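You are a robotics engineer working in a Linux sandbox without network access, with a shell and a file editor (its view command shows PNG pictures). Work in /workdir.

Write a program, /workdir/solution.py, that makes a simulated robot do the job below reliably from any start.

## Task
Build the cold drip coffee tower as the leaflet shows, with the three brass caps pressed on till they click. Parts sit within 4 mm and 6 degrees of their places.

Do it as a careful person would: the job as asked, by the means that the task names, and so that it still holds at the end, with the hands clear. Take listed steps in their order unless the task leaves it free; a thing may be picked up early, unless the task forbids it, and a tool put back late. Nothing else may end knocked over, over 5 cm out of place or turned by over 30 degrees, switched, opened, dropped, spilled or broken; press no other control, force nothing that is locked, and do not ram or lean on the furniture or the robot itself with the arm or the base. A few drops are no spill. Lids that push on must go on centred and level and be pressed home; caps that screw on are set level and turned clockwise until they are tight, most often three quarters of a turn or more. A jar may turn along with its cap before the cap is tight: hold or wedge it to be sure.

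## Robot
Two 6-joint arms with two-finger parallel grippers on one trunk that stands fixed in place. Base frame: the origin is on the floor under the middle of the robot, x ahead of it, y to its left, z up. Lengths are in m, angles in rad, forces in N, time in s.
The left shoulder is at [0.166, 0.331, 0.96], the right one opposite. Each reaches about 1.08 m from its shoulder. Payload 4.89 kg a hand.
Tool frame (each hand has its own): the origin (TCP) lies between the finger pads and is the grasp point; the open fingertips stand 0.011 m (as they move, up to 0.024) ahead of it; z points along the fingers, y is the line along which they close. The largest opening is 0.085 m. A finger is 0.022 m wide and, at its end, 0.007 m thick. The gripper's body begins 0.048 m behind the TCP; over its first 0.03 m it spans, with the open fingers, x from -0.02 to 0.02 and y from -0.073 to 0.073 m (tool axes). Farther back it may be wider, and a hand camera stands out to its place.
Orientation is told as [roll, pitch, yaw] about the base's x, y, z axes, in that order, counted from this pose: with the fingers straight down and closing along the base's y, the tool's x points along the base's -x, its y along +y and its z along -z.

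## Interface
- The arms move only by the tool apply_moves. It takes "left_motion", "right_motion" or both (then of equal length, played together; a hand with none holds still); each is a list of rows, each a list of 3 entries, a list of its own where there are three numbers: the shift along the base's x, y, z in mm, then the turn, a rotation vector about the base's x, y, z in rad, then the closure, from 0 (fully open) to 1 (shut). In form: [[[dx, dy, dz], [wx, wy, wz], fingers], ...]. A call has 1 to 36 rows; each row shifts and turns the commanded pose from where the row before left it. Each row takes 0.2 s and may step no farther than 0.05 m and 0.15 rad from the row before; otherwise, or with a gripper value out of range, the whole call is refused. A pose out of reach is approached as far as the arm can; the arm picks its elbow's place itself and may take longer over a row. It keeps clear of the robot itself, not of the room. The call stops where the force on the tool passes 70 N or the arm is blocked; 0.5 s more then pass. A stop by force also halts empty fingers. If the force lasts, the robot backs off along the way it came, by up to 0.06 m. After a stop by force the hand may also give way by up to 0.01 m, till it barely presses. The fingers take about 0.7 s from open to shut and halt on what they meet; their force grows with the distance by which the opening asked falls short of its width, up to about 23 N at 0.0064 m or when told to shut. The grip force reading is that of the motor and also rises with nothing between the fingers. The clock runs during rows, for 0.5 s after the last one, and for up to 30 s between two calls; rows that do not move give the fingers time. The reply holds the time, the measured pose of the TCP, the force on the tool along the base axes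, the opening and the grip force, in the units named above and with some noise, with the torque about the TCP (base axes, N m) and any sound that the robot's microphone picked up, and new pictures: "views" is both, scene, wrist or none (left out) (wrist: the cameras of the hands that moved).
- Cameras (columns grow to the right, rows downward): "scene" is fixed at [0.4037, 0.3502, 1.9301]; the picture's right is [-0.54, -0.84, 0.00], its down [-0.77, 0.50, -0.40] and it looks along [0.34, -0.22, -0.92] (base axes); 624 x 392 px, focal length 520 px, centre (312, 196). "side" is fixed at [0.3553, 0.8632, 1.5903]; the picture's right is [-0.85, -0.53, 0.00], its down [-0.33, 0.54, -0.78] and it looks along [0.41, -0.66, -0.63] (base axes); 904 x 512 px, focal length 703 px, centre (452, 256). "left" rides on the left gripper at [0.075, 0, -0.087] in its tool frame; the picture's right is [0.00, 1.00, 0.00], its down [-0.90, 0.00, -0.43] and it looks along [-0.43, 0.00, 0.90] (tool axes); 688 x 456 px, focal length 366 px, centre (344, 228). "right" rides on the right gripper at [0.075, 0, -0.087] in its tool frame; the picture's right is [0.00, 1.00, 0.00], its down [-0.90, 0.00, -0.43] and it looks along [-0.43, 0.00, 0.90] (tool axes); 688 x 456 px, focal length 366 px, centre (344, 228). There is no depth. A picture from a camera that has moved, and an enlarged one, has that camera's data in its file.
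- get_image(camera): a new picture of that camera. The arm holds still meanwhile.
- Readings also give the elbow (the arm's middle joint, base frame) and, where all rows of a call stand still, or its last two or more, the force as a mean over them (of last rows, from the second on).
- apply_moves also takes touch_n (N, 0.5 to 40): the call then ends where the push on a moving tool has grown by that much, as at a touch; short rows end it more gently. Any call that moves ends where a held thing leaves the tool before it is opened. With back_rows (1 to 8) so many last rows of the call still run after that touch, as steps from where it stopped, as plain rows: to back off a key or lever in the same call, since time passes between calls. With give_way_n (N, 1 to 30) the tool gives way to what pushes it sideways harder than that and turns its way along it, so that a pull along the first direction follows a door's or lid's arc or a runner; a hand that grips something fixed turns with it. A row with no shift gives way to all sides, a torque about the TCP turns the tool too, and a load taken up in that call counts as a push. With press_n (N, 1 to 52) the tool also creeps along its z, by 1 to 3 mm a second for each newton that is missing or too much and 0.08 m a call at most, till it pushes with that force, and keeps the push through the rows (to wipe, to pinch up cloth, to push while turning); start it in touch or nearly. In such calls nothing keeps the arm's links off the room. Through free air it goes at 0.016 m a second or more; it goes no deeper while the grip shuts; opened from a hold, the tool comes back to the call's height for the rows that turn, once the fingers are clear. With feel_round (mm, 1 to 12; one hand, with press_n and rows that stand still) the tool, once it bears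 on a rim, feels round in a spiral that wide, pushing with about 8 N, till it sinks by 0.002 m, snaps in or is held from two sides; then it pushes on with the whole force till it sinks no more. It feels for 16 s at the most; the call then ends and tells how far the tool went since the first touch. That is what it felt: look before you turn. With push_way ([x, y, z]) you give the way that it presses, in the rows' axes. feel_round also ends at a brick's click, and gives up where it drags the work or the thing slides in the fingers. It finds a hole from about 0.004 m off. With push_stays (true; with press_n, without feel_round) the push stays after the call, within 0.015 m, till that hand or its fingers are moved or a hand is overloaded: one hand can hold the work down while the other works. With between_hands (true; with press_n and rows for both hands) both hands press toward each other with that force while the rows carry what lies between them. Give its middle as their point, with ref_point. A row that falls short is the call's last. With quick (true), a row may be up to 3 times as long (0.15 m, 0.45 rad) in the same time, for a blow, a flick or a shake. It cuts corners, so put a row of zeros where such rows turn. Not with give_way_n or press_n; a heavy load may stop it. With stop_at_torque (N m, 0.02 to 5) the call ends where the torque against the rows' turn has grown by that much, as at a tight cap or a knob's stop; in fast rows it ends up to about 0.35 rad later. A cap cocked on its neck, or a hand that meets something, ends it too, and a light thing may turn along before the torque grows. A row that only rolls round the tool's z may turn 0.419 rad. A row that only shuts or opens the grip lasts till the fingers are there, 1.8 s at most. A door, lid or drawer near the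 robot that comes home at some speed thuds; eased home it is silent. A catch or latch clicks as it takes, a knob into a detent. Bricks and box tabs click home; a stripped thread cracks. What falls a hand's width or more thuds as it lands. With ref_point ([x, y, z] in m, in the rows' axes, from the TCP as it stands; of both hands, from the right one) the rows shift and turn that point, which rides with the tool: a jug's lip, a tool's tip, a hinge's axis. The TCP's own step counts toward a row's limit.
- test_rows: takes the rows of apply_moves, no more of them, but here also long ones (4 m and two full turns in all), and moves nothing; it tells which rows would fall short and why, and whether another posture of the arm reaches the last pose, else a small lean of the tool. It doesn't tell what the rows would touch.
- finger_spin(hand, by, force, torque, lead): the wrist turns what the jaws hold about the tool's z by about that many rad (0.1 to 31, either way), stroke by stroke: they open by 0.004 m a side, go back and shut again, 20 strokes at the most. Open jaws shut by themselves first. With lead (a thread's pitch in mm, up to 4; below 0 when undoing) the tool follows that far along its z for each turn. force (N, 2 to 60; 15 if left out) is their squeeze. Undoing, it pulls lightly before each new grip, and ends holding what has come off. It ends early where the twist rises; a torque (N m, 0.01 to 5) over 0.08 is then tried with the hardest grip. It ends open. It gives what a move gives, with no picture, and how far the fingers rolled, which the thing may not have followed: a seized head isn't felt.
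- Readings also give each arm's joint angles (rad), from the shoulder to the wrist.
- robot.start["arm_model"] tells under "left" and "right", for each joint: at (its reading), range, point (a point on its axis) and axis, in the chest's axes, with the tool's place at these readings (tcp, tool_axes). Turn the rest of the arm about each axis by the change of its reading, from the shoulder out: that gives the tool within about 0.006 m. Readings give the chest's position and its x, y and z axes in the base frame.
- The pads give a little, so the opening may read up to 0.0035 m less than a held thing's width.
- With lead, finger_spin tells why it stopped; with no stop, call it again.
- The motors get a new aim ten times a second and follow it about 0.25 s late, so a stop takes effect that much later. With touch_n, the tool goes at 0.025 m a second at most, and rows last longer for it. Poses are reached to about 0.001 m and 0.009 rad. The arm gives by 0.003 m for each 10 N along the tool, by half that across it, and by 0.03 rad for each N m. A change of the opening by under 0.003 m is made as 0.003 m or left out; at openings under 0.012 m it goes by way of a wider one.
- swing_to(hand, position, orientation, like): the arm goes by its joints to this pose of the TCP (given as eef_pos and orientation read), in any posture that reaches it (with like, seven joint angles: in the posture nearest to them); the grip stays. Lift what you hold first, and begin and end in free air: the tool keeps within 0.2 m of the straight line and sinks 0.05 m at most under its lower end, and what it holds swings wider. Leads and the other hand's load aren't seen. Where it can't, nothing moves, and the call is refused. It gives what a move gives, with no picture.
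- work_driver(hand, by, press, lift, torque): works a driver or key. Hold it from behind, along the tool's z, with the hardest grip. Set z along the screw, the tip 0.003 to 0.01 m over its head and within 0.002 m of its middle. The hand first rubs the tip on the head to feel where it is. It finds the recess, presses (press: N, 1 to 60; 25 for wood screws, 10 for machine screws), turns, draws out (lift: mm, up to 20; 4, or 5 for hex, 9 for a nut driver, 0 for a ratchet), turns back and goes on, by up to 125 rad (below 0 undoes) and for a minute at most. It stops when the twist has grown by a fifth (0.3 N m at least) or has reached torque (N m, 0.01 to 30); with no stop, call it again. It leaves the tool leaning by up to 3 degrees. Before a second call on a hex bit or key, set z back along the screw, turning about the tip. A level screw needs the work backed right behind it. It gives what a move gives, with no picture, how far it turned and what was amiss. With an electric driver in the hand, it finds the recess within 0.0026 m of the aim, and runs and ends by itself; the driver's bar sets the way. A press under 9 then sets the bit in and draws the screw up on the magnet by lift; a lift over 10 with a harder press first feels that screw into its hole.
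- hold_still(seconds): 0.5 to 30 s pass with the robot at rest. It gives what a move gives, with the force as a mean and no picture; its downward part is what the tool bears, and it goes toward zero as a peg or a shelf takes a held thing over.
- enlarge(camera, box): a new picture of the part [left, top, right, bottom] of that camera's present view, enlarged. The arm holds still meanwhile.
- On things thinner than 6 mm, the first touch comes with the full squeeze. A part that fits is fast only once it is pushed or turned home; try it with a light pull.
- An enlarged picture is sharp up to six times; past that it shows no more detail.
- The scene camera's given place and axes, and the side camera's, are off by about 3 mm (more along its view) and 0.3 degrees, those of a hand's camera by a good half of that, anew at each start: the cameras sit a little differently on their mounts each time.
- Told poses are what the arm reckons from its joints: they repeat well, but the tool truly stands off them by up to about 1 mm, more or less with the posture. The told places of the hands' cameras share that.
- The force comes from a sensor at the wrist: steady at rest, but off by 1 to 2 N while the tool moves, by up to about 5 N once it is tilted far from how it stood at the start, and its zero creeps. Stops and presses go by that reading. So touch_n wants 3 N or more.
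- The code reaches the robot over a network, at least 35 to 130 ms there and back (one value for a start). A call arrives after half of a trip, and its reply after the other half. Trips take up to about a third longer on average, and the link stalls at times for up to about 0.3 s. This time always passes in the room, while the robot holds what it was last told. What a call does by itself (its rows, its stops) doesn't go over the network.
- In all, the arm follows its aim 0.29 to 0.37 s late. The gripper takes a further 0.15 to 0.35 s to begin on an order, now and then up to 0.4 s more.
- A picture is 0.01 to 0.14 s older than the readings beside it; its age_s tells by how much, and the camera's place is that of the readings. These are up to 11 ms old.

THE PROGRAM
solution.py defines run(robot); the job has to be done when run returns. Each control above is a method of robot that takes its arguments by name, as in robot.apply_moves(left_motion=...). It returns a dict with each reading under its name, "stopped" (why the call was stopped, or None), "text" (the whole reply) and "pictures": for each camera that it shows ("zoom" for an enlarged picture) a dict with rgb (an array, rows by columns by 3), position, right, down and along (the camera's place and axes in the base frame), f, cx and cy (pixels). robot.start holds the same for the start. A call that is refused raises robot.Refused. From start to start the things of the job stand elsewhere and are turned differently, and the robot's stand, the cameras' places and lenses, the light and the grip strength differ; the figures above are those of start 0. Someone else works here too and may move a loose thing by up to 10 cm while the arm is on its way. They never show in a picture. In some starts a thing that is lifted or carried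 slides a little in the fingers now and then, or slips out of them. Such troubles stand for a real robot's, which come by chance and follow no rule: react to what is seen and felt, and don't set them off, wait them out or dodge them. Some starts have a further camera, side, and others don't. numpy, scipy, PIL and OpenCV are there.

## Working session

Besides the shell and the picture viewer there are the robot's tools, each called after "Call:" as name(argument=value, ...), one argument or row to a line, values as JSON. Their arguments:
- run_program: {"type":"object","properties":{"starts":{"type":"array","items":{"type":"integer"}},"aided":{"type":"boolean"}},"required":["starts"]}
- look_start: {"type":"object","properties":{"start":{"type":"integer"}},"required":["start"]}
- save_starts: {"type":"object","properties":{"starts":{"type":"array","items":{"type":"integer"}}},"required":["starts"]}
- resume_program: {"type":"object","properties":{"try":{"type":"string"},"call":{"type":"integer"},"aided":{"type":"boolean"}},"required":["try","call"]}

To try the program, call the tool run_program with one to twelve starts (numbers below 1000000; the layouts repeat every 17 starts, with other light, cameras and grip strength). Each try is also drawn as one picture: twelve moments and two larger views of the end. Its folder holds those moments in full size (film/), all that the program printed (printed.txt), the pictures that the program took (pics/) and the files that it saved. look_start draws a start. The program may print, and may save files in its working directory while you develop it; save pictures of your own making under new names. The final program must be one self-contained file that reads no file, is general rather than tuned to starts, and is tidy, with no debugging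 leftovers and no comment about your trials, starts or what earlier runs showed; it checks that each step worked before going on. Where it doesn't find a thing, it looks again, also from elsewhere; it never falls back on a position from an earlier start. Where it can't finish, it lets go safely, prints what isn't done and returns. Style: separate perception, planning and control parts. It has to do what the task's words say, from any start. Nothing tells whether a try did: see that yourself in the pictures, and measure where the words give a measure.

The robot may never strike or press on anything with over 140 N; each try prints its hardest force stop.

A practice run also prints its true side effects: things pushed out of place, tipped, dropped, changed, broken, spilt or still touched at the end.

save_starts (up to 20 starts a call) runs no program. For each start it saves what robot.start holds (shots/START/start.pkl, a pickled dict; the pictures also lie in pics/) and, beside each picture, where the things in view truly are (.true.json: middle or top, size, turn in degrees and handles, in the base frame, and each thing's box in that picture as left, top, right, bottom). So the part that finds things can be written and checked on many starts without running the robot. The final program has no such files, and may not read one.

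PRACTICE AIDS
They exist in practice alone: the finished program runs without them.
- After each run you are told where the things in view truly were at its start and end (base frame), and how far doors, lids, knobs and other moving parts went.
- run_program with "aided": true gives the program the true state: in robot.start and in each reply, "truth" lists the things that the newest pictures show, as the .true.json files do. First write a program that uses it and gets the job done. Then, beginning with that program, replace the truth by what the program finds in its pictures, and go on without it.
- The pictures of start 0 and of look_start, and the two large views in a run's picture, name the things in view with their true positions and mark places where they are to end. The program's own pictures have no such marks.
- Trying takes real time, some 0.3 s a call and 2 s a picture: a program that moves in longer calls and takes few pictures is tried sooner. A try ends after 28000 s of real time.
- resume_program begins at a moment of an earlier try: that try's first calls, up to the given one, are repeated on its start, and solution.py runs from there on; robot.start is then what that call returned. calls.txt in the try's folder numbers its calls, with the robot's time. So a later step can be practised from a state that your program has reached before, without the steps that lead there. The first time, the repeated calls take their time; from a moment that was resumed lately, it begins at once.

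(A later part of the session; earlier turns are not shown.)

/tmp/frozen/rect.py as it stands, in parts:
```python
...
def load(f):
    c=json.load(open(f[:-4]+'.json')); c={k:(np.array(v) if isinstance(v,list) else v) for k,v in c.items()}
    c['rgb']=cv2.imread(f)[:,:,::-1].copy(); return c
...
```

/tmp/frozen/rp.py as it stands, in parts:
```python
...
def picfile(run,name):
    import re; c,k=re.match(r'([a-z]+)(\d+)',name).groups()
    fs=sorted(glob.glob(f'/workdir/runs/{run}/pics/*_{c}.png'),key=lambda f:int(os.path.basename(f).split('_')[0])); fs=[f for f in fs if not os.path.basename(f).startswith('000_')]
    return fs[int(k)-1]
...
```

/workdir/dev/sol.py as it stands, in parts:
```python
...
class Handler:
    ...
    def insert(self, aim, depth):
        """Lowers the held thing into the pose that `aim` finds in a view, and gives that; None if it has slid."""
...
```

```bash
cd /workdir; cat > /tmp/s1.py <<'E'
import sys; sys.path.insert(0,'/workdir/dev')
from rp import *
run=sys.argv[1]; names=sys.argv[2:]
tiles=[load(picfile(run,n))['rgb'][::-1,::-1] for n in names]
while len(tiles)%2: tiles.append(np.zeros_like(tiles[0]))
cv2.imwrite('/tmp/v.png',np.vstack([np.hstack(tiles[i:i+2]) for i in range(0,len(tiles),2)])[...,::-1])
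E
python /tmp/s1.py 028_start51 right25 right26 right30 right31 left74 left76; sed -n 316,328p runs/028_start51/calls.txt | cut -c1-300
```

```text
316 822.3 s apply_moves
317 823.3 s apply_moves
318 825.0 s apply_moves
319 829.2 s apply_moves
320 834.2 s apply_moves
321 835.8 s apply_moves
322 838.4 s apply_moves
323 839.3 s apply_moves
324 846.1 s apply_moves
325 848.1 s apply_moves
326 852.2 s apply_moves
327 853.2 s apply_moves
328 856.1 s apply_moves
```

View /tmp/v.png

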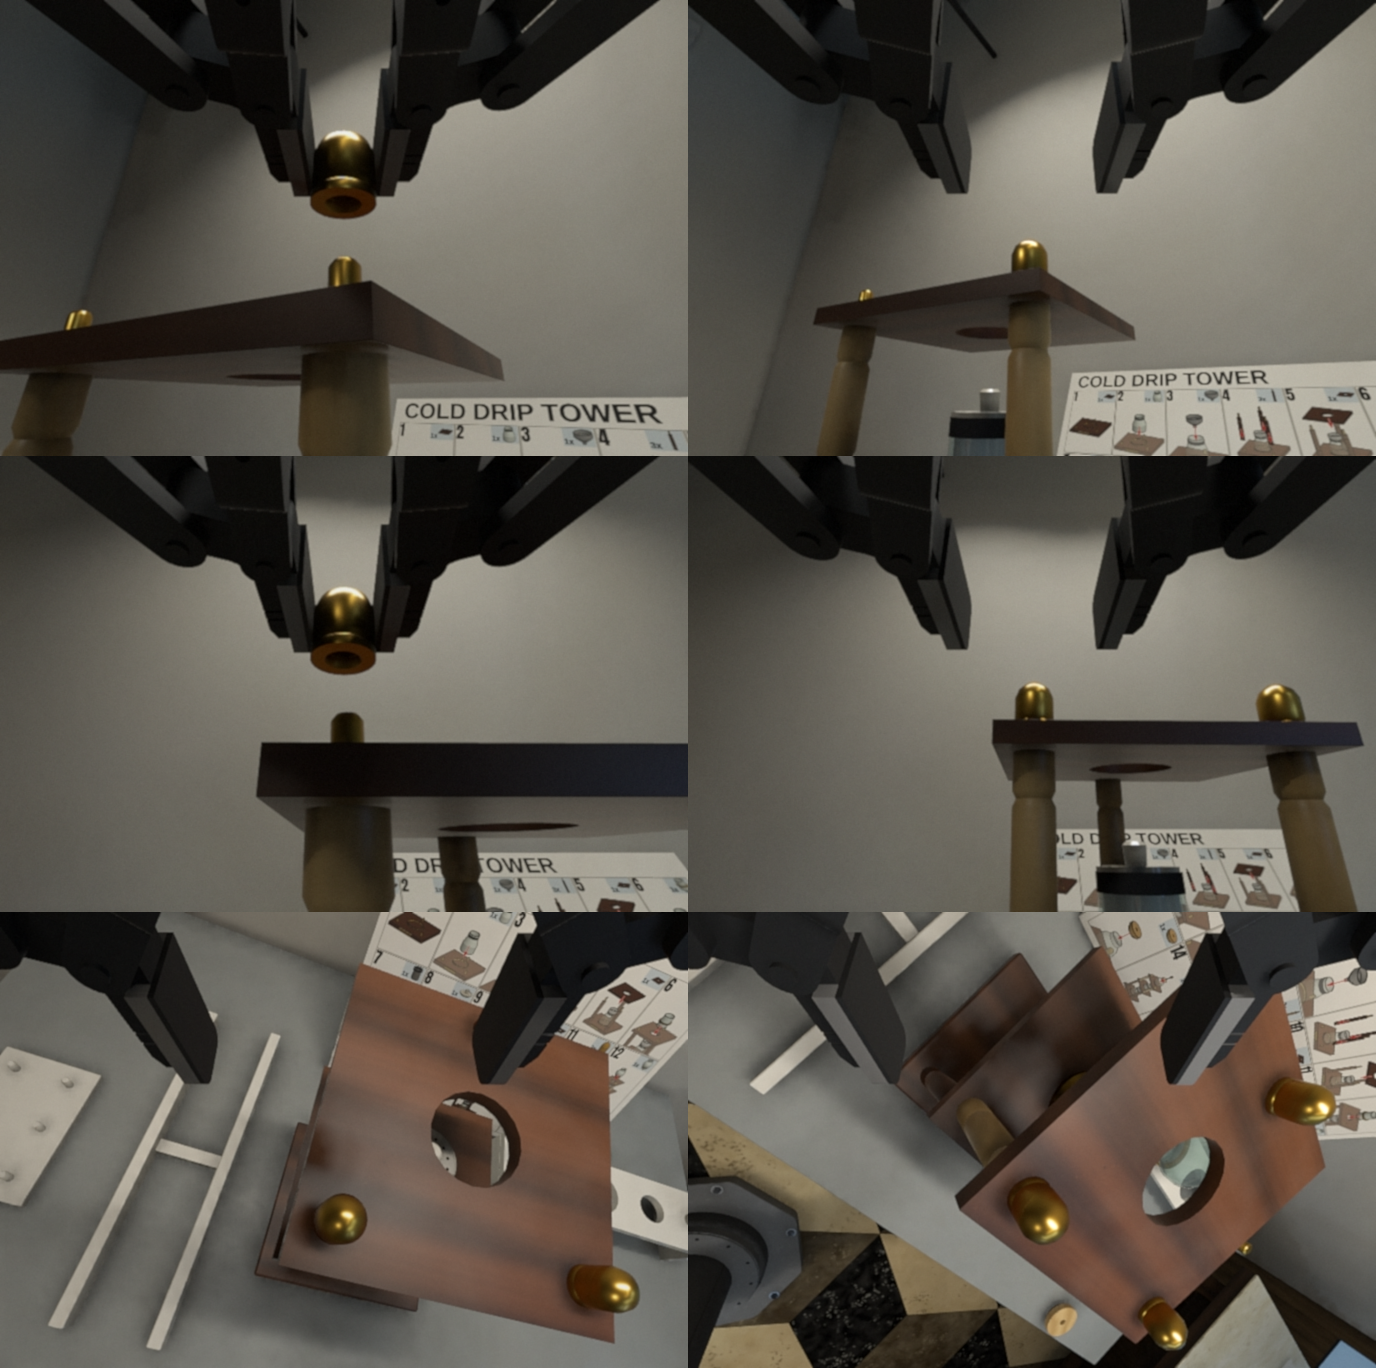

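```bash
cd /workdir; sed -n 1,330p src/f_planning.py
```

```text
# ============================================================================
# Planning
# ============================================================================

ROOMY = 25 * MM
PAD_MARGIN, HAND_MARGIN, ARM_MARGIN = 1.2 * MM, 1 * MM, 8 * MM
# By how much the open fingers stand wider than the thing between them, and the cost of that.
SLACKS = {22 * MM: 0.0, 12 * MM: 0.5, 6 * MM: 1.5}


def gaps(things, balls):
    """The gap between each ball and the nearest thing or the table, cut off where it is roomy."""
    centres, radii = balls[..., :3].reshape(-1, 3), balls[..., 3].ravel()
    distance = centres[:, 2] - TABLE_HEIGHT
    for size in (radii < 16 * MM, radii >= 16 * MM):
        within = radii[size].max(initial=0) + ROOMY
        distance[size] = np.minimum(distance[size], distance_to(things, centres[size], within))
    return np.minimum(distance - radii, ROOMY).reshape(balls.shape[:-1])


def spare_room(arm, joints, opening, things):
    """For each set of joint angles, the room beyond the margins: at the pads, and at the rest of the arm."""
    spare, reached = np.full((len(joints), 2), -1.0), ~np.isnan(joints[:, 0])
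    if reached.any():
        hand, links = placed_balls(arm.poses(joints[reached]), hand_balls(opening)), arm.balls(joints[reached])
        camera, forearm = hand[:, -3:-2], links[:, :-4]
        folded = norm(camera[..., :3] - forearm[..., :3]) - camera[..., 3] - forearm[..., 3]
        at_hand, at_links = gaps(things, hand), np.minimum(gaps(things, links).min(1), folded.min(1) - 10 * MM)
        spare[reached, 0] = at_hand[:, :PAD_BALLS].min(1) - PAD_MARGIN
        spare[reached, 1] = np.minimum(at_hand[:, PAD_BALLS:].min(1) - HAND_MARGIN, at_links - ARM_MARGIN)
    return spare


def strain(joints, spare):
    """A cost for postures near the arm's limits and in tight places; endless where they are ruled out."""
    elbow, wrist, roll = joints[:, 2], np.abs(joints[:, 4]), np.abs(joints[:, 5])
    posture = 2 * np.maximum([0.65 - elbow, np.abs(wrist - np.pi / 2) - 0.8, roll - 2.6], 0).sum(0) + 0.1 * roll
    tightness = np.sum([2 * MM, 8 * MM] / (np.maximum(spare, 0) + 1.5 * MM), 1)
    return np.where(spare.min(1) > 0, posture + tightness, np.inf)


@dataclass(eq=False)
class Grip:
    """A way to hold a thing: the tool's pose in the thing's frame, and the width between the pads."""
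    hold: np.ndarray
    width: float
    cost: float = 0.0


# Where round things are gripped: the radius there, and heights over the foot, the best first.
BANDS = {"long post": (11.5, (90, 70, 110, 125)), "short post": (11.5, (70, 55, 90)), "carafe": (27, (72, 76)),
         "funnel": (28, (33, 36)), "chamber": (27.5, (66, 72)), "sieve": (28, (56, 58.5)),
         "spreader": (7.8, (19, 21)), "cap": (11, (12, 15)), "globe": (26.8, (116, 118)),
         "stopper": (29, (13, 15.5)), "needle": (10, (110, 112.5, 115))}
# Where else they may be gripped when they have fallen.
SPARE_BANDS = {"long post": [(11.5, (50, 32, 8)), (5, (153,))], "short post": [(11.5, (35, 100, 8)), (5, (123,))],
               "carafe": [(36, (28, 8))], "funnel": [(5.3, (3,))], "chamber": [(27.5, (28,)), (34, (47.5,))],
               "sieve": [(23.6, (32, 12))], "spreader": [(27, (8.5,)), (20.3, (3,))], "stopper": [(23.6, (3,))],
               "globe": [(34, (36.5,))], "needle": [(3, (80, 60, 40, 20))]}
TILTS = np.array([0, 12, 22, 30, 38, 45, 52, 60, 68, 76, 90, 105, 120, 135, 150, 165, 180]) * DEG


def pinch(contact, width, tilt, bite, aside=0):
    """The tool that pinches along y at the contact's pose, tilted about y.

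    Its tips are `bite` beyond the contact, and its pads' middle is `aside` from it (mm).
    """
    return contact @ turn(-Y * tilt) @ frame((aside * MM, 0, fingertip(width) - bite * MM), FINGERS_DOWN)


def round_grips(radius, heights, manner):
    tilts = steps(150, 4) * DEG if manner == "fine" else np.r_[TILTS, -TILTS[1:-1]]
    contacts = {"usual": [(16, 0), (10, 0), (5.5, 0)], "spare": [(10, 0), (5.5, 0), (3, 0)],
                "fine": [(7, 0), (3.5, 0), (4.5, 6), (4.5, -6)]}[manner]
    for (rank, height), tilt, (bite, aside) in itertools.product(enumerate(heights), tilts, contacts):
        hold = pinch(frame(Z * height * MM), 2 * radius * MM, tilt, bite, aside)
        sights = carry(inverse(hold @ CAMERA_MOUNT), [(0, 0, 0), (0, 0, -35 * MM)])
        unseen = np.sum(np.abs(np.arctan2(sights[:, 1], sights[:, 2])) > 28 * DEG)
        cost = 0.15 * rank + 4 / bite + 0.15 * abs(aside) + 0.5 * unseen + 0.7 * abs(tilt - 25 * DEG) ** 0.5
        yield Grip(hold, 2 * radius * MM, cost)


def end_grips(kind):
    """One pad goes on the thing's foot, the other one on its top."""
    shape = SHAPES[kind]
    for side, aside, bite in itertools.product((1, -1), steps(5, 2.5), (8, 5.5, 3.5, 2)):
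        contact = frame(shape.middle) @ turn(X * side * np.pi / 2)
        yield Grip(pinch(contact, shape.high[2], 0, bite, aside), shape.high[2], 1 + 4 / bite + 0.1 * abs(aside))


def plate_grips():
    """One finger goes into the middle hole, the other one on the edge."""
    board = SHAPES["plate"].solids[0]
    for side, half_turn, tilt in itertools.product(range(4), (0, np.pi), steps(32, 4) * DEG):
        finger = 11 * MM / np.cos(tilt) + board.half[2] * abs(np.tan(tilt))
        width = board.half[1] - np.sqrt(board.holes[0, 2] ** 2 - finger ** 2)
        contact = turn(Z * side * np.pi / 2) @ upright((0, width / 2 - board.half[1], board.half[2]), half_turn)
        for bite in (12, 4):
            yield Grip(pinch(contact, width, tilt, bite), width, 6 / bite + 5 * abs(tilt) + 240 * tilt ** 4)


def is_clean(kind, grip):
    """Whether nothing but the pads' faces touches the thing in this grip."""
    balls = placed_balls(grip.hold[None], hand_balls(grip.width))[0, PAD_BALLS:]
    room = SHAPES[kind].distance(balls[:, :3], 60 * MM) - balls[:, 3]
    return room.min() > 3.5 * MM and pad_gap(Thing(kind, np.eye(4)), grip.hold, grip.width) > -0.45 * MM


@cache
def grip_sets(kind, manner):
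    """The usual, the fine, the spare or the endwise grips, in sets of about one width."""
    if manner == "endwise":
        sets = [end_grips(kind)] if kind in ("cap", "spreader", "stopper") else []
    elif manner == "spare":
        sets = [round_grips(*spare, manner) for spare in SPARE_BANDS.get(kind, [])]
    else:
        sets = [plate_grips() if kind == "plate" else round_grips(*BANDS[kind], manner)]
    return list(filter(None, ([grip for grip in grips if is_clean(kind, grip)] for grips in sets)))


@dataclass
class Load:
    """A thing in a hand: the grip that is planned with, the hold as measured, and how it showed when it was gripped.

    `illusion` is the shift, in the tool's frame, from where the thing is to where the hand's camera shows it.
    """
    thing: Thing
    arm: Arm
    grip: Grip
    hold: np.ndarray
    support: float
    illusion: np.ndarray
    in_doubt: bool = False
    parkings_tried: int = 0


@dataclass
class Access:
    """How a hand gets at a thing: its pose there, the shifts by which it leaves, and by how much it cuts the margins.

    `meant` is the thing's pose in the tool's frame once the fingers have shut on it.
    """
    tool: np.ndarray
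    meant: np.ndarray
    opening: float
    empty_way: np.ndarray
    loaded_way: np.ndarray
    leeway: float


class Site:
    """The ways in which one arm can hold a thing at one pose, by grip and by spin about the thing's axis.

    With skews (degrees about the upright), also the ways in which the pads turn the thing as they shut.
    """

    def __init__(self, arm, thing, others, grips, rise=0.0, step=15, leeway=0.0, skews=(0,)):
        self.arm, self.thing, self.others, self.rise, self.leeway, self.accesses = arm, thing, others, rise, leeway, {}
        spins = np.arange(0, 1 if thing.kind == "plate" else 360, step)
        turns = grid(skews, spins) * DEG
        poses = np.array([spun(thing, skew) @ thing.pose @ turn(Z * spin) for skew, spin in turns])
        self.spins = turns[:, 1]
        tools = poses @ np.array([grip.hold for grip in grips])[:, None]
        joints = arm.joints(tools.reshape(-1, 4, 4))
        joints[tools[..., 2, 2].ravel() > 0.3] = np.nan
        costs = [strain(batch, spare_room(arm, batch, grips[0].width, others) + leeway)
                 for batch in np.array_split(joints, len(joints) // 3000 + 1)]
        self.grips, self.tools = grips, tools
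        self.costs = np.concatenate(costs).reshape(tools.shape[:2]) + 5 * np.abs(turns[:, 0])

    def narrowed(self):
        """Drops the grips that are ruled out; None if all are."""
        kept = np.flatnonzero(np.isfinite(self.costs.min(1)))
        self.grips, self.tools, self.costs = [self.grips[k] for k in kept], self.tools[kept], self.costs[kept]
        return self if len(kept) else None

    def along(self, tool, shifts, opening, things):
        joints = self.arm.joints(np.array([shifted(tool, shift) for shift in shifts]))
        spare = spare_room(self.arm, joints, opening, things) + self.leeway
        jumps = np.r_[False, np.abs(np.diff(joints, axis=0)).max(1) > 0.5]
        return np.where(jumps, np.inf, strain(joints, spare))

    def empty_way(self, tool, width):
        """The cost, the opening and the shift of the best straight way out for the open hand."""
        back, ways = -tool[:3, 2], []
        itself = self.thing.shape.distance
        directions = [back, unit(back + Z), Z, unit(back * [1, 1, 0] + 0.05 * Z)]
        for (rank, direction), slack in itertools.product(enumerate(directions), SLACKS):
            opening, shifts = min(width + slack, FULL_OPENING), np.outer(np.linspace(0, 0.1, 15), direction)
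            balls = placed_balls(np.array([inverse(self.thing.pose) @ shifted(tool, shift) for shift in shifts]),
                                 hand_balls(opening))
            room = (itself(balls[..., :3].reshape(-1, 3), 60 * MM).reshape(len(shifts), -1) - balls[..., 3]).min(1)
            costs = np.where(room > 2 * MM - self.leeway, self.along(tool, shifts, opening, self.others), np.inf)
            costs = np.maximum.accumulate(costs) + 12 * (0.1 - norm(shifts)) + 0.3 * rank + SLACKS[slack]
            end = int(np.argmin(np.where(room > 8 * MM, costs, np.inf)[7:])) + 7
            ways.append((costs[end], opening, shifts[end]))
            if costs[end] < 2 + SLACKS[slack]:
                break
        return min(ways, key=lambda way: way[0])

    def loaded_way(self, tool, width):
        """The cost and the shift of a straight way out that brings the held thing clear of the others."""
        skin = carry(self.thing.pose, self.thing.shape.skin)
        lengths = np.arange(0, 0.15, 0.006)
        back = unit(-tool[:3, 2] * [1, 1, 0] - 0.01 * X)
        sideways = [unit(carry(turn(Z * yaw * DEG), back) + slope * Z)
                    for yaw, slope in [(0, 0.25)] + [(yaw, 0.04) for yaw in (0, 40, -40, 90, -90)]]
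        for direction in [Z] if self.rise else [Z] + sideways:
            shifts = np.outer(lengths, direction)
            points = (skin + shifts[:, None]).reshape(-1, 3)
            room = distance_to(self.others, points, ROOMY).reshape(len(shifts), -1).min(1)
            costs = np.where(room > min(room[0], 0) - 1.5 * MM, self.along(tool, shifts, width, self.others), np.inf)
            costs = np.maximum.accumulate(costs) + 80 * np.maximum(18 * MM - room, 0)
            costs += 50 * np.maximum(max(self.rise, 20 * MM) + 16 * MM - lengths, 0) + lengths
            end = int(np.argmin(np.where((room > 5 * MM) & (lengths > self.rise), costs, np.inf)))
            if end:
                return costs[end], shifts[end]
        return np.inf, None

    def settle(self, index):
        """The access by a grip's cheapest spin; None while that spin's cost is still being raised to its true one."""
        key = index, int(np.argmin(self.costs[index]))
        if key in self.accesses:
            return self.accesses[key]
        tool, width = self.tools[key], self.grips[index].width
        cost, loaded = self.loaded_way(tool, width)
        if np.isfinite(cost):
            empty_cost, opening, empty = self.empty_way(tool, width)
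            meant = inverse(turn(Z * self.spins[key[1]]) @ self.grips[index].hold)
            self.accesses[key] = Access(tool, meant, opening, empty, loaded, self.leeway)
            cost = (cost + empty_cost) / 2
        self.costs[key] = max(cost - 0.4, self.costs[key])
        return None


def common_grip(sites, limit=np.inf):
    """The cheapest grip that suits all the sites, as (cost, grip, accesses); None if none is under the limit."""
    own = np.array([grip.cost for grip in sites[0].grips])
    while True:
        totals = own + sum(site.costs.min(1) for site in sites)
        index = int(np.argmin(totals))
        if not totals[index] < limit:
            return None
        accesses = [site.settle(index) for site in sites]
        if None not in accesses:
            return totals[index], sites[0].grips[index], accesses


@dataclass
class Transfer:
    """One arm takes a thing to a pose; `depth` is how far the thing goes into or onto something there."""
    arm: Arm
    grip: Grip
    pick: Access
    target: np.ndarray
    depth: float
    cost: float


RACK_DEPTHS = {"globe": 34, "chamber": 45, "funnel": 18, "needle": 100, "long post": 15, "short post": 15}
# The leans at which things are put down on the bare table.
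TABLE_LEANS = {"plate": 0, "carafe": 0, "sieve": 0, "spreader": 0, "stopper": 0, "cap": 90, "long post": 90,
               "short post": 90, "needle": 86, "funnel": 48, "chamber": 75, "globe": 70}


def free_spots(kind, others, count):
    """Places on the table with room for a thing and for a hand over it."""
    spots = grid(np.arange(0.66, 0.9, 0.02), np.arange(-0.5, 0.5, 0.02), [TABLE_HEIGHT])
    columns = (spots[:, None] + np.outer([0.008, 0.03, 0.06, 0.16, 0.28], Z)).reshape(-1, 3)
    room = distance_to(others, columns, 0.2).reshape(len(spots), -1).min(1)
    breadth = norm(SHAPES[kind].hull[:, :2]).max()
    merits = np.where((room > breadth + 30 * MM) & (spots[:, 0] > TABLE_EDGE + breadth + 30 * MM),
                      np.minimum(room, breadth + 0.09) - 0.15 * np.abs(spots[:, 1]), -np.inf)
    for _ in range(count):
        if np.isfinite(merits.max()):
            spot = spots[np.argmax(merits)]
            merits[norm(spots - spot) < 0.11] = -np.inf
            yield spot


def table_places(kind, lean, others):
    yaws = (0, 90, 180, 270) if kind == "plate" else (180, 135, 225, 90, 270, 0) if lean else (0,)
    for spot in free_spots(kind, others, 5):
        yield from ((upright(spot, yaw * DEG) @ rest_pose(kind, lean), 0.0) for yaw in yaws)


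def parking_places(kind, others):
    """Poses, with their depths, in which a thing can be put down for a while."""
    for slot in World(others).free_slots(kind):
        depth = RACK_DEPTHS.get(kind, 0) * MM
        yield from ((slot @ turn(Z * yaw), depth) for yaw in np.arange(0, 360, 90 if kind == "plate" else 360) * DEG)
    yield from table_places(kind, TABLE_LEANS[kind], others)


ARMS = [Arm(hand) for hand in HANDS]
ALL_ARMS = ARMS + [Arm(hand, flipped=True) for hand in HANDS]
# Ever wider searches for a way to pick a thing up: arms, manners of grip with their steps in spin, leeway, surcharge.
SEARCHES = [(ARMS, {"usual": 15}, 0, 0), (ARMS, {"endwise": 5, "fine": 5, "spare": 10}, 0, 0),
            (ALL_ARMS, {"endwise": 1.5, "fine": 6, "spare": 6}, 3 * MM, 8)]
GOOD_TRANSFER, REGRIP_SAVING = 6.0, 2.0


def pick_sites(thing, others, search=SEARCHES[0]):
    arms, manners, leeway, _ = search
    skews = (0, 10, -10, 20, -20) if leeway and thing.kind == "cap" else (0,)
    sites = [Site(arm, thing, others, grips, 0, step, leeway, skews).narrowed()
             for arm in arms for manner, step in manners.items() for grips in grip_sets(thing.kind, manner)]
    return sorted(filter(None, sites), key=lambda site: site.costs.min())


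def pick_cost(thing, others):
    """How hard it is to pick the thing up at all."""
    best = np.inf
    for search in SEARCHES:
        for site in pick_sites(thing, others, search) if best > GOOD_TRANSFER + search[3] else []:
            best = min(best, (common_grip([site], best) or [np.inf])[0] + search[3])
    return best


def best_transfer(picks, target, others, depth, limit=np.inf):
    """The cheapest transfer from one of the sites to the target pose."""
    best = None
    for pick in picks:
        if pick.costs.min() < limit:
            place = Site(pick.arm, Thing(pick.thing.kind, target), others, pick.grips, depth)
            found = common_grip([pick, place], limit)
            if found:
                limit, grip, (access, _) = found
```

```bash
cd /workdir; for s in 49 50 51 52 53 54 55 56 57 58 59 60; do echo "== $s"; grep -h "touch_n': \(18\|26\|34\|40\)}.*\(snap\|z 10[0-9][0-9]\)" runs/028_start$s/log.txt | sed 's/stopped in row//' | cut -c1-150; done
```

```text
== 49
    #266 t=672 {'touch_n': 18} |  22 (right hand): touch {'heard': 'snap'} F [2.4, 1.4, 3.4] z 1044.0
    #303 t=776 {'touch_n': 18} |  19 (left hand): touch {'heard': 'snap'} F [1.2, 1.4, 3.8] z 1045.6
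    #321 t=829 {'touch_n': 18} |  19 (right hand): touch {'heard': 'snap'} F [2.1, 2.6, 2.8] z 1044.8
== 50
    #267 t=692 {'touch_n': 18} |  21 (right hand): touch {'heard': 'snap'} F [-0.7, 1.0, 2.0] z 1045.5
    #287 t=760 {'touch_n': 18} |  19 (left hand): touch {'heard': 'snap'} F [2.3, 1.8, -2.9] z 1045.8
    #305 t=813 {'touch_n': 18} |  20 (right hand): touch {'heard': 'snap'} F [-0.8, 0.6, 2.0] z 1040.6
== 51
    #284 t=737 {'touch_n': 18} |  22 (left hand): touch {'heard': 'snap'} F [-3.2, -1.1, 1.9] z 1042.3
    #303 t=787 {'touch_n': 18} |  20 (right hand): touch {'heard': 'snap'} F [1.4, -4.8, -2.2] z 1036.2
    #320 t=834 {'touch_n': 18} |  22 (right hand): touch {'heard': 'snap'} F [2.6, -3.0, 0.4] z 1035.3
== 52
    #253 t=619 {'touch_n': 18} |  19 (right hand): touch {'heard': 'snap'} F [2.8, -0.2, -0.8] z 1045.4
    #270 t=662 {'touch_n': 18} |  17 (right hand): touch {'heard': 'snap'} F [3.3, -0.2, 2.0] z 1038.0
    #305 t=754 {'touch_n': 18} |  15 (left hand): touch {'heard': 'snap'} F [0.4, 1.5, 2.0] z 1038.7
== 53
    #249 t=616 {'touch_n': 18} |  19 (left hand): touch {'heard': 'snap'} F [2.3, 1.7, 0.9] z 1046.1
    #287 t=722 {'touch_n': 18} |  19 (left hand): touch {'heard': 'snap'} F [1.6, 0.9, 1.3] z 1045.6
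    #306 t=772 {'touch_n': 18} |  17 (right hand): touch {'heard': 'snap'} F [0.5, -1.2, 0.1] z 1037.7
== 54
    #288 t=723 {'touch_n': 18} |  19 (right hand): touch {'heard': 'snap'} F [2.8, 0.6, 1.2] z 1045.8
    #305 t=769 {'touch_n': 18} |  17 (right hand): touch {'heard': 'snap'} F [2.5, 1.8, -1.1] z 1038.7
    #323 t=818 {'touch_n': 18} |  19 (right hand): touch {'heard': 'snap'} F [2.9, 0.8, 1.5] z 1045.1
== 55
    #257 t=652 {'touch_n': 18} |  22 (right hand): touch {'heard': 'snap'} F [-2.1, -2.0, -0.7] z 1043.6
    #274 t=700 {'touch_n': 18} |  26 (right hand): touch {'heard': 'snap'} F [-1.1, -1.2, 2.6] z 1043.5
    #291 t=744 {'touch_n': 18} |  22 (right hand): touch {'heard': 'snap'} F [-2.0, -1.5, 3.7] z 1035.3
== 56
    #292 t=759 {'touch_n': 18} |  27 (left hand): touch {'heard': 'snap'} F [3.8, 0.3, 5.8] z 1039.8
    #314 t=820 {'touch_n': 18} |  22 (right hand): touch {'heard': 'snap'} F [-0.6, -0.5, -0.8] z 1035.8
    #332 t=873 {'touch_n': 18} |  24 (right hand): touch {'heard': 'snap'} F [0.0, -0.8, -0.4] z 1040.6
== 57
    #283 t=735 {'touch_n': 18} |  20 (left hand): touch {'heard': 'snap'} F [0.8, -5.1, 2.1] z 1046.5
    #302 t=788 {'touch_n': 18} |  20 (right hand): touch {'heard': 'snap'} F [-1.0, 3.3, -3.5] z 1036.8
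    #320 t=853 {'touch_n': 18} |  21 (right hand): touch {'heard': 'snap'} F [-1.5, 1.4, -0.4] z 1036.3
== 58
    #266 t=685 {'touch_n': 18} |  25 (left hand): touch {'heard': 'snap'} F [-0.5, -1.5, 3.6] z 1042.0
    #284 t=737 {'touch_n': 18} |  21 (left hand): touch {'heard': 'snap'} F [0.5, 0.4, 1.5] z 1040.5
    #303 t=790 {'touch_n': 18} |  18 (right hand): touch {'heard': 'snap'} F [3.0, -0.5, -0.9] z 1038.3
== 59
    #274 t=679 {'touch_n': 18} |  20 (right hand): touch {} F [0.4, 2.2, 2.4] z 1060.3
    #277 t=692 {'touch_n': 34} |  26 (right hand): touch {} F [0.0, 2.9, 4.2] z 1047.9
    #278 t=697 {'touch_n': 40} |  23 (right hand): touch {} F [-0.1, 2.4, 4.8] z 1047.4
    #296 t=755 {'touch_n': 18} |  18 (right hand): touch {'heard': 'snap'} F [2.3, 3.3, 3.0] z 1039.8
    #314 t=805 {'touch_n': 18} |  16 (right hand): touch {'heard': 'snap'} F [1.4, 4.3, 3.6] z 1038.6
== 60
    #269 t=686 {'touch_n': 18} |  21 (right hand): touch {'heard': 'snap'} F [-0.1, 0.0, 4.0] z 1046.0
    #287 t=746 {'touch_n': 18} |  21 (right hand): touch {'heard': 'snap'} F [0.8, -0.5, 4.7] z 1045.2
    #305 t=793 {'touch_n': 18} |  16 (right hand): touch {'heard': 'snap'} F [-0.5, 0.4, 5.2] z 1038.8
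```

```bash
cd /workdir; grep -n -A26 "STEP cap 2" runs/028_start59/log.txt | cut -c1-200 | head -60; for s in 49 50 52; do echo == $s; grep -n -B14 -A8 "globe isn't in" runs/028_start$s/log.txt | cut -c1-200; done
```

```text
204:STEP cap 2 #257 t=622 real=1096 cpu=62
205-  plan cap [673.5  51.2 751. ] r-68/h22/5.6
206-      pre c0.97 right28 cap 1 d [ 0.1  0.1 -0. ] w0.6 sup 0.82 n 0 lean 90.0 
207-      grasp right29 cap 1 d [0.4 0.2 0. ] w0.1 sup 0.85 n 67 lean 90.0 
208-    shut #265 22.1 29.4
209-      fit_illusion right29 cap 1 d [ 0.6  0.2 -0.4] w0.0 sup 0.88 n 67 lean 90.0 
210-      SLID right30 cap 1 d [10.6  2.4 -6.3] w20.6 sup 0.77 n 52 lean 69.5 
211-      hand right31 cap 1 d [0.  0.1 0. ] w0.0 sup 0.65 n 52 lean 0.3 
212-      fit_bearers right31 plate 4 d [0.1 0.  0. ] w0.0 sup 0.89 n 72 lean 0.0 
213-      fit_bearers right31 short post 1 d [0. 0. 0.] w0.0 sup 0.00 n 0 lean 0.0 
214-    #273 t=674 {'touch_n': 5} | stopped in row 21 (right hand): touch {} F [0.4, 2.4, 0.8] z 1061.0
215-    lowered to -3.1 lateral [-0.3 -0.8]
216-    #274 t=679 {'touch_n': 18} | stopped in row 20 (right hand): touch {} F [0.4, 2.2, 2.4] z 1060.3
217-    #277 t=692 {'touch_n': 34} | stopped in row 26 (right hand): touch {} F [0.0, 2.9, 4.2] z 1047.9
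218-    #278 t=697 {'touch_n': 40} | stopped in row 23 (right hand): touch {} F [-0.1, 2.4, 4.8] z 1047.4
219-      verify right32 cap 1 d [0.4 0.6 0. ] w0.0 sup 0.78 n 67 lean 0.0 
220-STEP cap 0 #281 t=702 real=1328 cpu=69
221-  plan cap [ 816.3 -153.2  751. ] r90/h15/4.8
222-      pre c0.97 right33 cap 1 d [0.9 0.4 0. ] w0.3 sup 0.74 n 0 lean 90.0 
223-      grasp right34 cap 1 d [-0.2  0.3  0. ] w0.6 sup 0.79 n 87 lean 90.0 
224-    shut #288 22.1 29.8
225-      fit_illusion right34 cap 1 d [ 0.   0.5 -0.8] w0.0 sup 0.81 n 87 lean 90.0 
226-      hand right35 cap 1 d [ 0.1  0.  -0.1] w0.0 sup 0.82 n 71 lean 90.0 
227-      hand right36 cap 1 d [ 0.2 -0.1 -0.3] w0.6 sup 0.76 n 71 lean 0.7 
228-      fit_bearers right36 cap 5 d [-0.2  0.2  0. ] w0.0 sup 0.81 n 176 lean 0.0 
229-      fit_bearers right36 short post 1 d [-0.1  0.   0. ] w0.0 sup 0.83 n 53 lean 0.0 
230-    #295 t=751 {'touch_n': 5} | stopped in row 18 (right hand): touch {} F [1.8, 3.2, 1.8] z 1041.4
== 49
253-      verify right30 cap 1 d [ 0.1 -0.2  0. ] w0.0 sup 0.72 n 57 lean 0.0 
254-STEP globe #324 t=834 real=1472 cpu=71
255-  plan globe [ 950.1 -164.4  833. ] r22/h132/2.3+l30/h131/2.4
256-      pre c0.10 right31 globe 1 d [-0.4  0.3 -0. ] w0.0 sup 0.64 n 0 lean 0.0 
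257-      grasp right32 globe 1 d [ 0.2 -0.1  0. ] w0.0 sup 0.58 n 327 lean 0.0 
258-    shut #331 51.8 34.6
259-      fit_illusion right32 globe 1 d [ 0.3  0.1 -0.3] w0.0 sup 0.57 n 326 lean 0.0 
260-      hand right33 globe 1 d [-0.3  0.3 -0.1] w0.2 sup 0.59 n 312 lean 0.1 
261-      hand right34 globe 1 d [-0.  -0.2 -0.5] w0.2 sup 0.54 n 311 lean 70.1 
262-    #338 t=869 {'touch_n': 5} | stopped in row 9 (right hand): touch {} F [2.4, 2.0, 1.1] z 807.8
263-    lowered to -0.3 lateral [-0.8  0.2]
264-      verify right35 globe 1 d [-0.9  1.2  0. ] w0.2 sup 0.24 n 328 lean 70.0 
265-  look [686.7  -2.3 777.2] 102 ('left74', array([516.9,  94.3, 914.6])) {}
266-      verify left74 globe 1 d [-0.1 -0.7  0. ] w0.1 sup 0.19 n 331 lean 70.0 
267:  !! #345 the globe isn't in its place
268-  look [680.   0. 752.] 21 ('left75', array([636.6,  76.5, 996.9])) {'globe': 1}
269-      best [682.4   7.  778.7] lean 68 51(10)
270-  look [689.7   9.4 775.8] 102 ('right36', array([688.1, -71.3, 999.8])) {'globe': 1}
271-      best [682.2   8.5 782.2] lean 68 51(10) 46(10)
272-      sight globe [681.7   8.6 781. ] lean 68 yaw 176 sup 0.45 col 0.52 ov 0.92 
273-  SEARCH 345 globe from [680.    0.  779.8] looks 2 cpu 15 found [(array([681.7,   8.6, 780.5]), 68)] truth []
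274-STEP globe #351 t=912 real=1597 cpu=88
275-  plan globe [681.7   8.6 780.5] l30/h131/2.4
== 50
243-STEP globe #308 t=818 real=1440 cpu=79
244-  plan globe [ 949.8 -115.9  833. ] r22/h132/2.3+l22/h132/2.2
245-      pre c0.09 right31 globe 1 d [ 0.2  0.1 -0. ] w0.0 sup 0.67 n 0 lean 0.0 
246-      grasp right32 globe 1 d [0.1 0.1 0. ] w0.0 sup 0.58 n 327 lean 0.0 
247-    shut #315 52.1 35.0
248-      fit_illusion right32 globe 1 d [ 0.3  0.1 -0.4] w0.0 sup 0.59 n 327 lean 0.0 
249-      hand right33 globe 1 d [-0.1  0.  -0.1] w0.1 sup 0.60 n 310 lean 0.1 
250-      SLID right34 globe 1 d [ 2.8 -0.2 -0.8] w0.1 sup 0.53 n 314 lean 70.1 
251-      hand right35 globe 1 d [-0. -0. -0.] w0.0 sup 0.55 n 314 lean 70.1 
252-    #324 t=860 {'touch_n': 5} | stopped in row 9 (right hand): touch {} F [-0.6, 0.3, 0.9] z 808.6
253-    lowered to -0.4 lateral [-1. -0.]
254-      verify right36 globe 1 d [-1.   1.5  0. ] w0.2 sup 0.20 n 329 lean 70.0 
255-  look [ 686.7 -102.3  777.2] 102 ('left69', array([517.3,  -5.3, 912.1])) {}
256-      verify left69 globe 1 d [-0.1  0.1 -0. ] w0.0 sup 0.23 n 332 lean 70.0 
257:  !! #331 the globe isn't in its place
258-  look [ 680. -100.  752.] 21 ('left70', array([603. , -55.7, 994.3])) {'globe': 1}
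259-      best [682.1 -89.4 778.7] lean 68 48(10)
260-  look [690.  -91.5 778.1] 102 ('right37', array([ 731.3, -162.2, 1002.7])) {'globe': 1}
261-      best [681.5 -88.6 780.2] lean 68 45(10) 43(10)
262-      sight globe [681.5 -89.1 781.3] lean 68 yaw 174 sup 0.51 col 0.50 ov 0.87 
263-  SEARCH 331 globe from [ 680.  -100.   779.8] looks 2 cpu 15 found [(array([681.5, -89.1, 781.3]), 68)] truth []
264-STEP globe #337 t=904 real=1582 cpu=98
265-  plan globe [681.5 -89.1 781.3] l22/h132/2.2
== 52
243-      verify left53 cap 1 d [-0.1 -0.   0. ] w0.0 sup 0.83 n 29 lean 0.0 
244-STEP globe #308 t=759 real=1320 cpu=61
245-  plan globe [949.2 -64.3 833. ] r22/h132/2.3+l22/h132/2.2
246-      pre c0.10 right47 globe 1 d [ 0.6 -0.9 -0. ] w0.0 sup 0.64 n 0 lean 0.0 
247-      grasp right48 globe 1 d [-0.2 -0.2  0. ] w0.0 sup 0.59 n 326 lean 0.0 
248-    shut #316 51.9 32.2
249-      fit_illusion right48 globe 1 d [ 0.5  0.1 -0.6] w0.0 sup 0.60 n 325 lean 0.0 
250-      hand right49 globe 1 d [-0.3 -0.  -0.2] w0.1 sup 0.62 n 311 lean 0.2 
251-      hand right50 globe 1 d [ 0.1 -0.1 -0.1] w0.0 sup 0.59 n 311 lean 70.1 
252-    #323 t=800 {'touch_n': 5} | stopped in row 9 (right hand): touch {} F [2.8, -0.3, -1.6] z 808.0
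253-    lowered to -0.0 lateral [-0.9  0. ]
254-      verify right51 globe 1 d [-1.  1. -0.] w0.1 sup 0.14 n 330 lean 70.0 
255-  look [ 686.7 -242.3  777.2] 102 ('left54', array([ 520.6, -145.3,  913.3])) {}
256-      verify left54 globe 1 d [0.6 0.9 0. ] w0.2 sup 0.15 n 331 lean 70.0 
257:  !! #330 the globe isn't in its place
258-  look [ 680. -240.  752.] 21 ('right52', array([ 601.9, -195.7,  999.3])) {'globe': 1}
259-      best [ 683.1 -223.6  780.4] lean 68 51(10)
260-  look [ 690.3 -222.   776.7] 102 ('right53', array([ 732.4, -293.6, 1003.8])) {'globe': 1}
261-      best [ 682.9 -223.5  781.2] lean 68 50(10) 40(10)
262-      sight globe [ 682.7 -223.4  781.1] lean 68 yaw 171 sup 0.51 col 0.46 ov 0.87 
263-  SEARCH 330 globe from [ 680.  -240.   779.8] looks 2 cpu 15 found [(array([ 682.7, -223.4,  781.6]), 68)] truth []
264-STEP globe #336 t=845 real=1457 cpu=78
265-  plan globe [ 682.7 -223.4  781.6] l22/h132/2.2
```

```bash
cd /workdir; sed -n 330,520p src/f_planning.py
```

```text
                limit, grip, (access, _) = found
                best = Transfer(pick.arm, grip, access, target, depth, limit)
    return best


def plan_transfers(thing, others, target, depth, later=None):
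    """The transfers that bring a thing to its target: straight there, or else by way of a parking place.

    With `later`, the things that will stand about when its turn comes, it is parked now in any case.
    """
    best, least = [], np.inf
    for search in SEARCHES:
        surcharge = search[3]
        picks = pick_sites(thing, others, search) if least > GOOD_TRANSFER + surcharge + 1 else []
        picks = [site for site in picks if common_grip([site], least - surcharge)]
        direct = None if later else best_transfer(picks, target, others, depth, least - surcharge)
        if direct:
            best, least = [direct], direct.cost + surcharge
        for pose, sunk in parking_places(thing.kind, later or others) if picks and least > GOOD_TRANSFER else []:
            limit, regrip = least - surcharge + REGRIP_SAVING, pick_sites(Thing(thing.kind, pose), later or others)
            second = best_transfer(regrip, target, later or others, depth, limit)
            first = second and best_transfer(picks, pose, others, sunk, limit - second.cost)
            if first:
                best, least = [first, second], first.cost + second.cost + surcharge - REGRIP_SAVING
                if second.cost < GOOD_TRANSFER:
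                    break
    return best


def plan_righting(thing, others):
    """For a thing that no plan suits: a transfer to a free place, as nearly upright as the hand can turn it."""
    for search in SEARCHES:
        picks = [site for site in pick_sites(thing, others, search) if common_grip([site])]
        for lean in sorted((0, 30, 55, 75, 90), reverse=thing.kind == "cap") if picks else ():
            for pose, depth in table_places(thing.kind, lean, others):
                transfer = best_transfer(picks, pose, others, depth)
                if transfer:
                    return transfer
    return None


def plan_putting(load, target, depth, others):
    """How the hand gets at the target with the thing as it holds it; None if it can't."""
    for leeway in (0, 3 * MM):
        found = common_grip([Site(load.arm, Thing(load.thing.kind, target), others, [load.grip], depth, 5, leeway)])
        if found:
            return found[2][0]
    return None


def plan_setting_down(load, tool, others):
    """Poses of the tool, the best first, in which it all but sets its load down on a free place, however that sits."""
    thing, options = Thing(load.thing.kind, tool @ inverse(load.hold)), []
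    rightings = [np.eye(4), turn(Rotation.align_vectors(-Z, tool[:3, 2])[0].as_rotvec())]
    stands = World(others).free_slots("plate") if thing.kind == "plate" else []
    spots = [*free_spots(thing.kind, others, 5), *(stand[:3, 3] for stand in stands)]
    for spot, righting, yaw in itertools.product(spots, rightings, steps(180, 30) * DEG):
        motion = upright(spot, yaw) @ righting @ frame(-thing.middle)
        balls, bottom = placed_balls((motion @ tool)[None], hand_balls(load.grip.width))[0], thing.moved(motion).bottom
        lowest = min(bottom, np.min(balls[:, 2] - balls[:, 3]))
        low = shifted(motion @ tool, Z * (spot[2] + 10 * MM - lowest))
        joints = load.arm.joints(np.array([shifted(low, Z * height) for height in np.linspace(0, 0.08, 5)]))
        cost = strain(joints, spare_room(load.arm, joints, load.grip.width, others)).max()
        if np.isfinite(cost):
            options.append((cost + 40 * (bottom - lowest) + 0.5 * norm(turn_between(tool, low)), low))
    return [low for _, low in sorted(options, key=lambda option: option[0])]


def plan_leaving(load, tool, others):
    """The opening and the shift with which the hand gets clear of what it has held."""
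    thing = Thing(load.thing.kind, tool @ inverse(load.hold))
    cost, opening, way = Site(load.arm, thing, others, [load.grip], leeway=3 * MM).empty_way(tool, load.grip.width)
    return (opening, way) if np.isfinite(cost) else (min(load.grip.width + 6 * MM, FULL_OPENING), 0 * way)


class Router:
    """Finds an arm's way through free air, as corners in joint space."""

    LEVERS = np.array([0.9, 0.9, 0.6, 0.35, 0.3, 0.18])
    # Ever wider searches: the numbers of chance detours and of steps out of the ends, and the room (mm) that is wanted.
    TRIES = [(0, 0, 10), (30, 0, 10), (90, 0, 10), (90, 0, 4), (60, 20, 4), (60, 25, 1), (200, 10, 1)]
    chance = np.random.default_rng(0)

    def __init__(self, arm, things, opening, load=np.zeros((0, 3))):
        self.arm, self.things, self.opening = arm, things, opening
        self.load = np.c_[load, np.zeros(len(load))]

    def room(self, joints):
        load = gaps(self.things, placed_balls(self.arm.poses(joints), self.load)) + 2 * MM
        return np.minimum(spare_room(self.arm, joints, self.opening, self.things).min(1), load.min(1, initial=ROOMY))

    def is_clear(self, joints, ends, rooms, wanted):
        """Whether each posture has room enough; near the ends it needs hardly more than they have."""
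        poses, away = self.arm.poses(joints), norm((joints[:, None] - ends) * self.LEVERS)
        needed = np.minimum((np.minimum(rooms, 0.6 * rooms) - 1 * MM + 12 * wanted * away).min(1), wanted)
        over_table = min(TABLE_EDGE + 0.04, self.arm.poses(ends)[:, 0, 3].min() - 0.02)
        nearest = over_table if len(self.load) and wanted > 5 * MM else 0.33
        return (self.room(joints) > needed) & (poses[:, 0, 3] > nearest) & (poses[:, 2, 3] < 1.45)

    def way_out(self, joints, count):
        """Postures that lead in so many small steps from a tight place up into the open."""
        way = [joints]
        for _ in range(count):
            trials = way[-1] + self.chance.normal(0, 7 * MM, (80, 6)) / self.LEVERS
            trials = np.vstack([way[-1], trials[~np.isnan(self.arm.joints(self.arm.poses(trials))[:, 0])]])
            rooms = np.min([self.room(trials), self.room((trials + way[-1]) / 2), np.full(len(trials), 12 * MM)], 0)
            way.append(trials[np.argmax(rooms + 0.15 * self.arm.poses(trials)[:, 2, 3])])
        return way

    def detours(self, ends, count):
        """Postures about the two ends, and so many by chance about and under the way between them."""
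        chance = self.chance
        shifts = grid([0, -0.06, -0.16], [0], [0, 0.03, 0.07, 0.12, 0.18, 0.27])[1:]
        if len(self.load):
            shifts = np.vstack([shifts, grid(steps(0.14, 0.04), steps(0.11, 0.11), [0.012])])
        shares = np.r_[np.repeat([0, 1], len(shifts)), np.clip(chance.uniform(-0.4, 1.4, count), 0, 1)]
        poses = self.arm.poses(ends[0] + shares[:, None] * (ends[1] - ends[0]))
        strays = chance.uniform((-0.3, -0.2, -0.05), (0.05, 0.2, 0.35), (count, 3)) * chance.uniform(0.1, 1, (count, 1))
        poses[:, :3, 3] += np.vstack([shifts, shifts, strays])
        if len(self.load):
            lowered = poses.copy()
            lowered[:, 2, 3] -= self.heights(poses) - chance.uniform(0.14, 0.4, len(poses)) ** 2
            poses = np.vstack([poses, lowered])
        joints = self.arm.joints(poses)
        return joints[~np.isnan(joints[:, 0])]

    def heights(self, poses):
        """How high the load hangs over the table."""
        return placed_balls(poses, self.load)[..., 2].min(1) - TABLE_HEIGHT

    def hazards(self, corners):
        """The weight of each leg: a load is best carried low, and far from the table's edge."""
        if not len(self.load):
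            return 1
        poses = self.arm.poses(corners)
        inland = np.minimum(poses[:, 0, 3] - TABLE_EDGE, TABLE_SIDE - np.abs(poses[:, 1, 3]))
        hazards = 1 + 25 * self.heights(poses) * (1 + 12 * np.maximum(0.2 - inland, 0))
        return np.add.outer(hazards, hazards) / 2

    def route(self, start, goal):
        ends = np.array([start, goal])
        rooms = self.room(ends)
        for count, way_steps, room in self.TRIES[2 if len(self.load) else 0:]:
            first, last, wanted = self.way_out(start, way_steps), self.way_out(goal, way_steps), room * MM
            detours = np.vstack([*first[1:], *last[1:], self.detours(np.array([first[-1], last[-1]]), count)])
            corners = np.vstack([ends, detours[self.is_clear(detours, ends, rooms, wanted)]])
            lengths, clear = norm((corners[:, None] - corners) * self.LEVERS), set()
            costs = lengths * self.hazards(corners) + 0.1
            while True:
                onward, path = dijkstra(costs, indices=1, return_predecessors=True)[1], [0]
                while onward[path[-1]] >= 0:
                    path.append(onward[path[-1]])
                if path[-1] != 1:
                    break
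                for leg in sorted(set(zip(path, path[1:])) - clear, key=min):
                    joints = np.linspace(*corners[list(leg)], int(lengths[leg] / (12 * MM)) + 8)
                    if not all(self.is_clear(part, ends, rooms, wanted).all() for part in (joints[3::6], joints)):
                        costs[leg] = costs[leg[::-1]] = np.inf
                        break
                    clear.add(leg)
                else:
                    return corners[path]
        return None


def plan_looks(world, points, distances, arms, former_eyes):
    """Arms and their joint angles from which the hand's camera sees the points anew, the best first."""
    aim, looks = points.mean(0), []
    slants = [(0, 0)] + list(itertools.product((20, 38, 55, 70), range(0, 360, 30)))
    for (slant, bearing), distance in itertools.product(slants, distances):
        sight = upright(aim, bearing * DEG) @ turn(Y * (np.pi - slant * DEG)) @ frame(-Z * distance)
        tools = np.array([sight @ turn(Z * roll) @ turn(-X * 8 * DEG) for roll in np.arange(0, 360, 45) * DEG])
        likeness = max([unit(eye - aim) @ -sight[:3, 2] for eye in former_eyes], default=0)
        cost = 0.3 * abs(slant - 25) * DEG + distance + 10 * max(likeness - 0.8, 0)
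        looks.append((sight[:3, 3], cost, tools @ inverse(CAMERA_MOUNT)))
    options = []
    for arm in arms:
        joints = arm.joints(np.vstack([tools for _, _, tools in looks]))
        room = spare_room(arm, joints, FULL_OPENING, world.things + world.lost)
        costs = strain(joints, room - 8 * MM).reshape(len(looks), -1)
        for (eye, cost, _), rolls, postures in zip(looks, costs, joints.reshape(len(looks), -1, 6)):
            seen = in_sight(eye, points, world.things).mean() if np.isfinite(rolls.min()) else 0
            if seen:
                options.append((cost + 0.2 * rolls.min() - 3 * seen, arm, postures[np.argmin(rolls)]))
    return [option[1:] for option in sorted(options, key=lambda option: option[0])]
```

```bash
cd /workdir; python /tmp/s1.py 028_start59 right29 right30 right31 right32 right36 right37; sed -n 270,281p runs/028_start59/calls.txt; ls runs/028_start59 runs/028_start59/film; grep -n "cap" src/b_shapes.py
```

```text
270 666.5 s apply_moves
271 667.4 s apply_moves
272 669.3 s apply_moves
273 674.3 s apply_moves
274 678.9 s apply_moves
275 685.4 s apply_moves
276 686.3 s apply_moves
277 692.1 s apply_moves
278 697.2 s apply_moves
279 698.7 s apply_moves
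280 701.2 s apply_moves
281 702.1 s apply_moves
runs/028_start59:
calls.txt
film
film.png
log.txt
pics
printed.txt
recs.pkl
solution.py
state019.pkl
state038.pkl
state054.pkl
state072.pkl
state088.pkl
state104.pkl
state125.pkl
state142.pkl
state159.pkl
state176.pkl
state193.pkl
state208.pkl
state224.pkl
state240.pkl
state257.pkl
state281.pkl
state299.pkl
state317.pkl
state334.pkl
state351.pkl

runs/028_start59/film:
00_0s.png
01_49s.png
02_75s.png
03_117s.png
04_172s.png
05_216s.png
06_312s.png
07_389s.png
08_540s.png
09_756s.png
10_842s.png
11_950s.png
201:    "cap": Shape(Lathe("brass", [(0, 17), (6.2, 17), (6.2, 0), (11, 0), (11, 3), (10.2, 4.2), (11, 6), (11, 18),
237:              "chamber": (75, 102, 60, 180, 0), "sieve": (85, 0, 180), "spreader": (0, 145, 180), "cap": (90, 0),
299:       "funnel": 1, "needle": 1, "sieve": 1, "chamber": 1, "carafe": 1, "stopper": 1, "spreader": 1, "cap": 3}
381:            *[Step(f"cap {k}", "cap", (f"short post {k}",), (0, 0, 117), 15) for k in corners],
```

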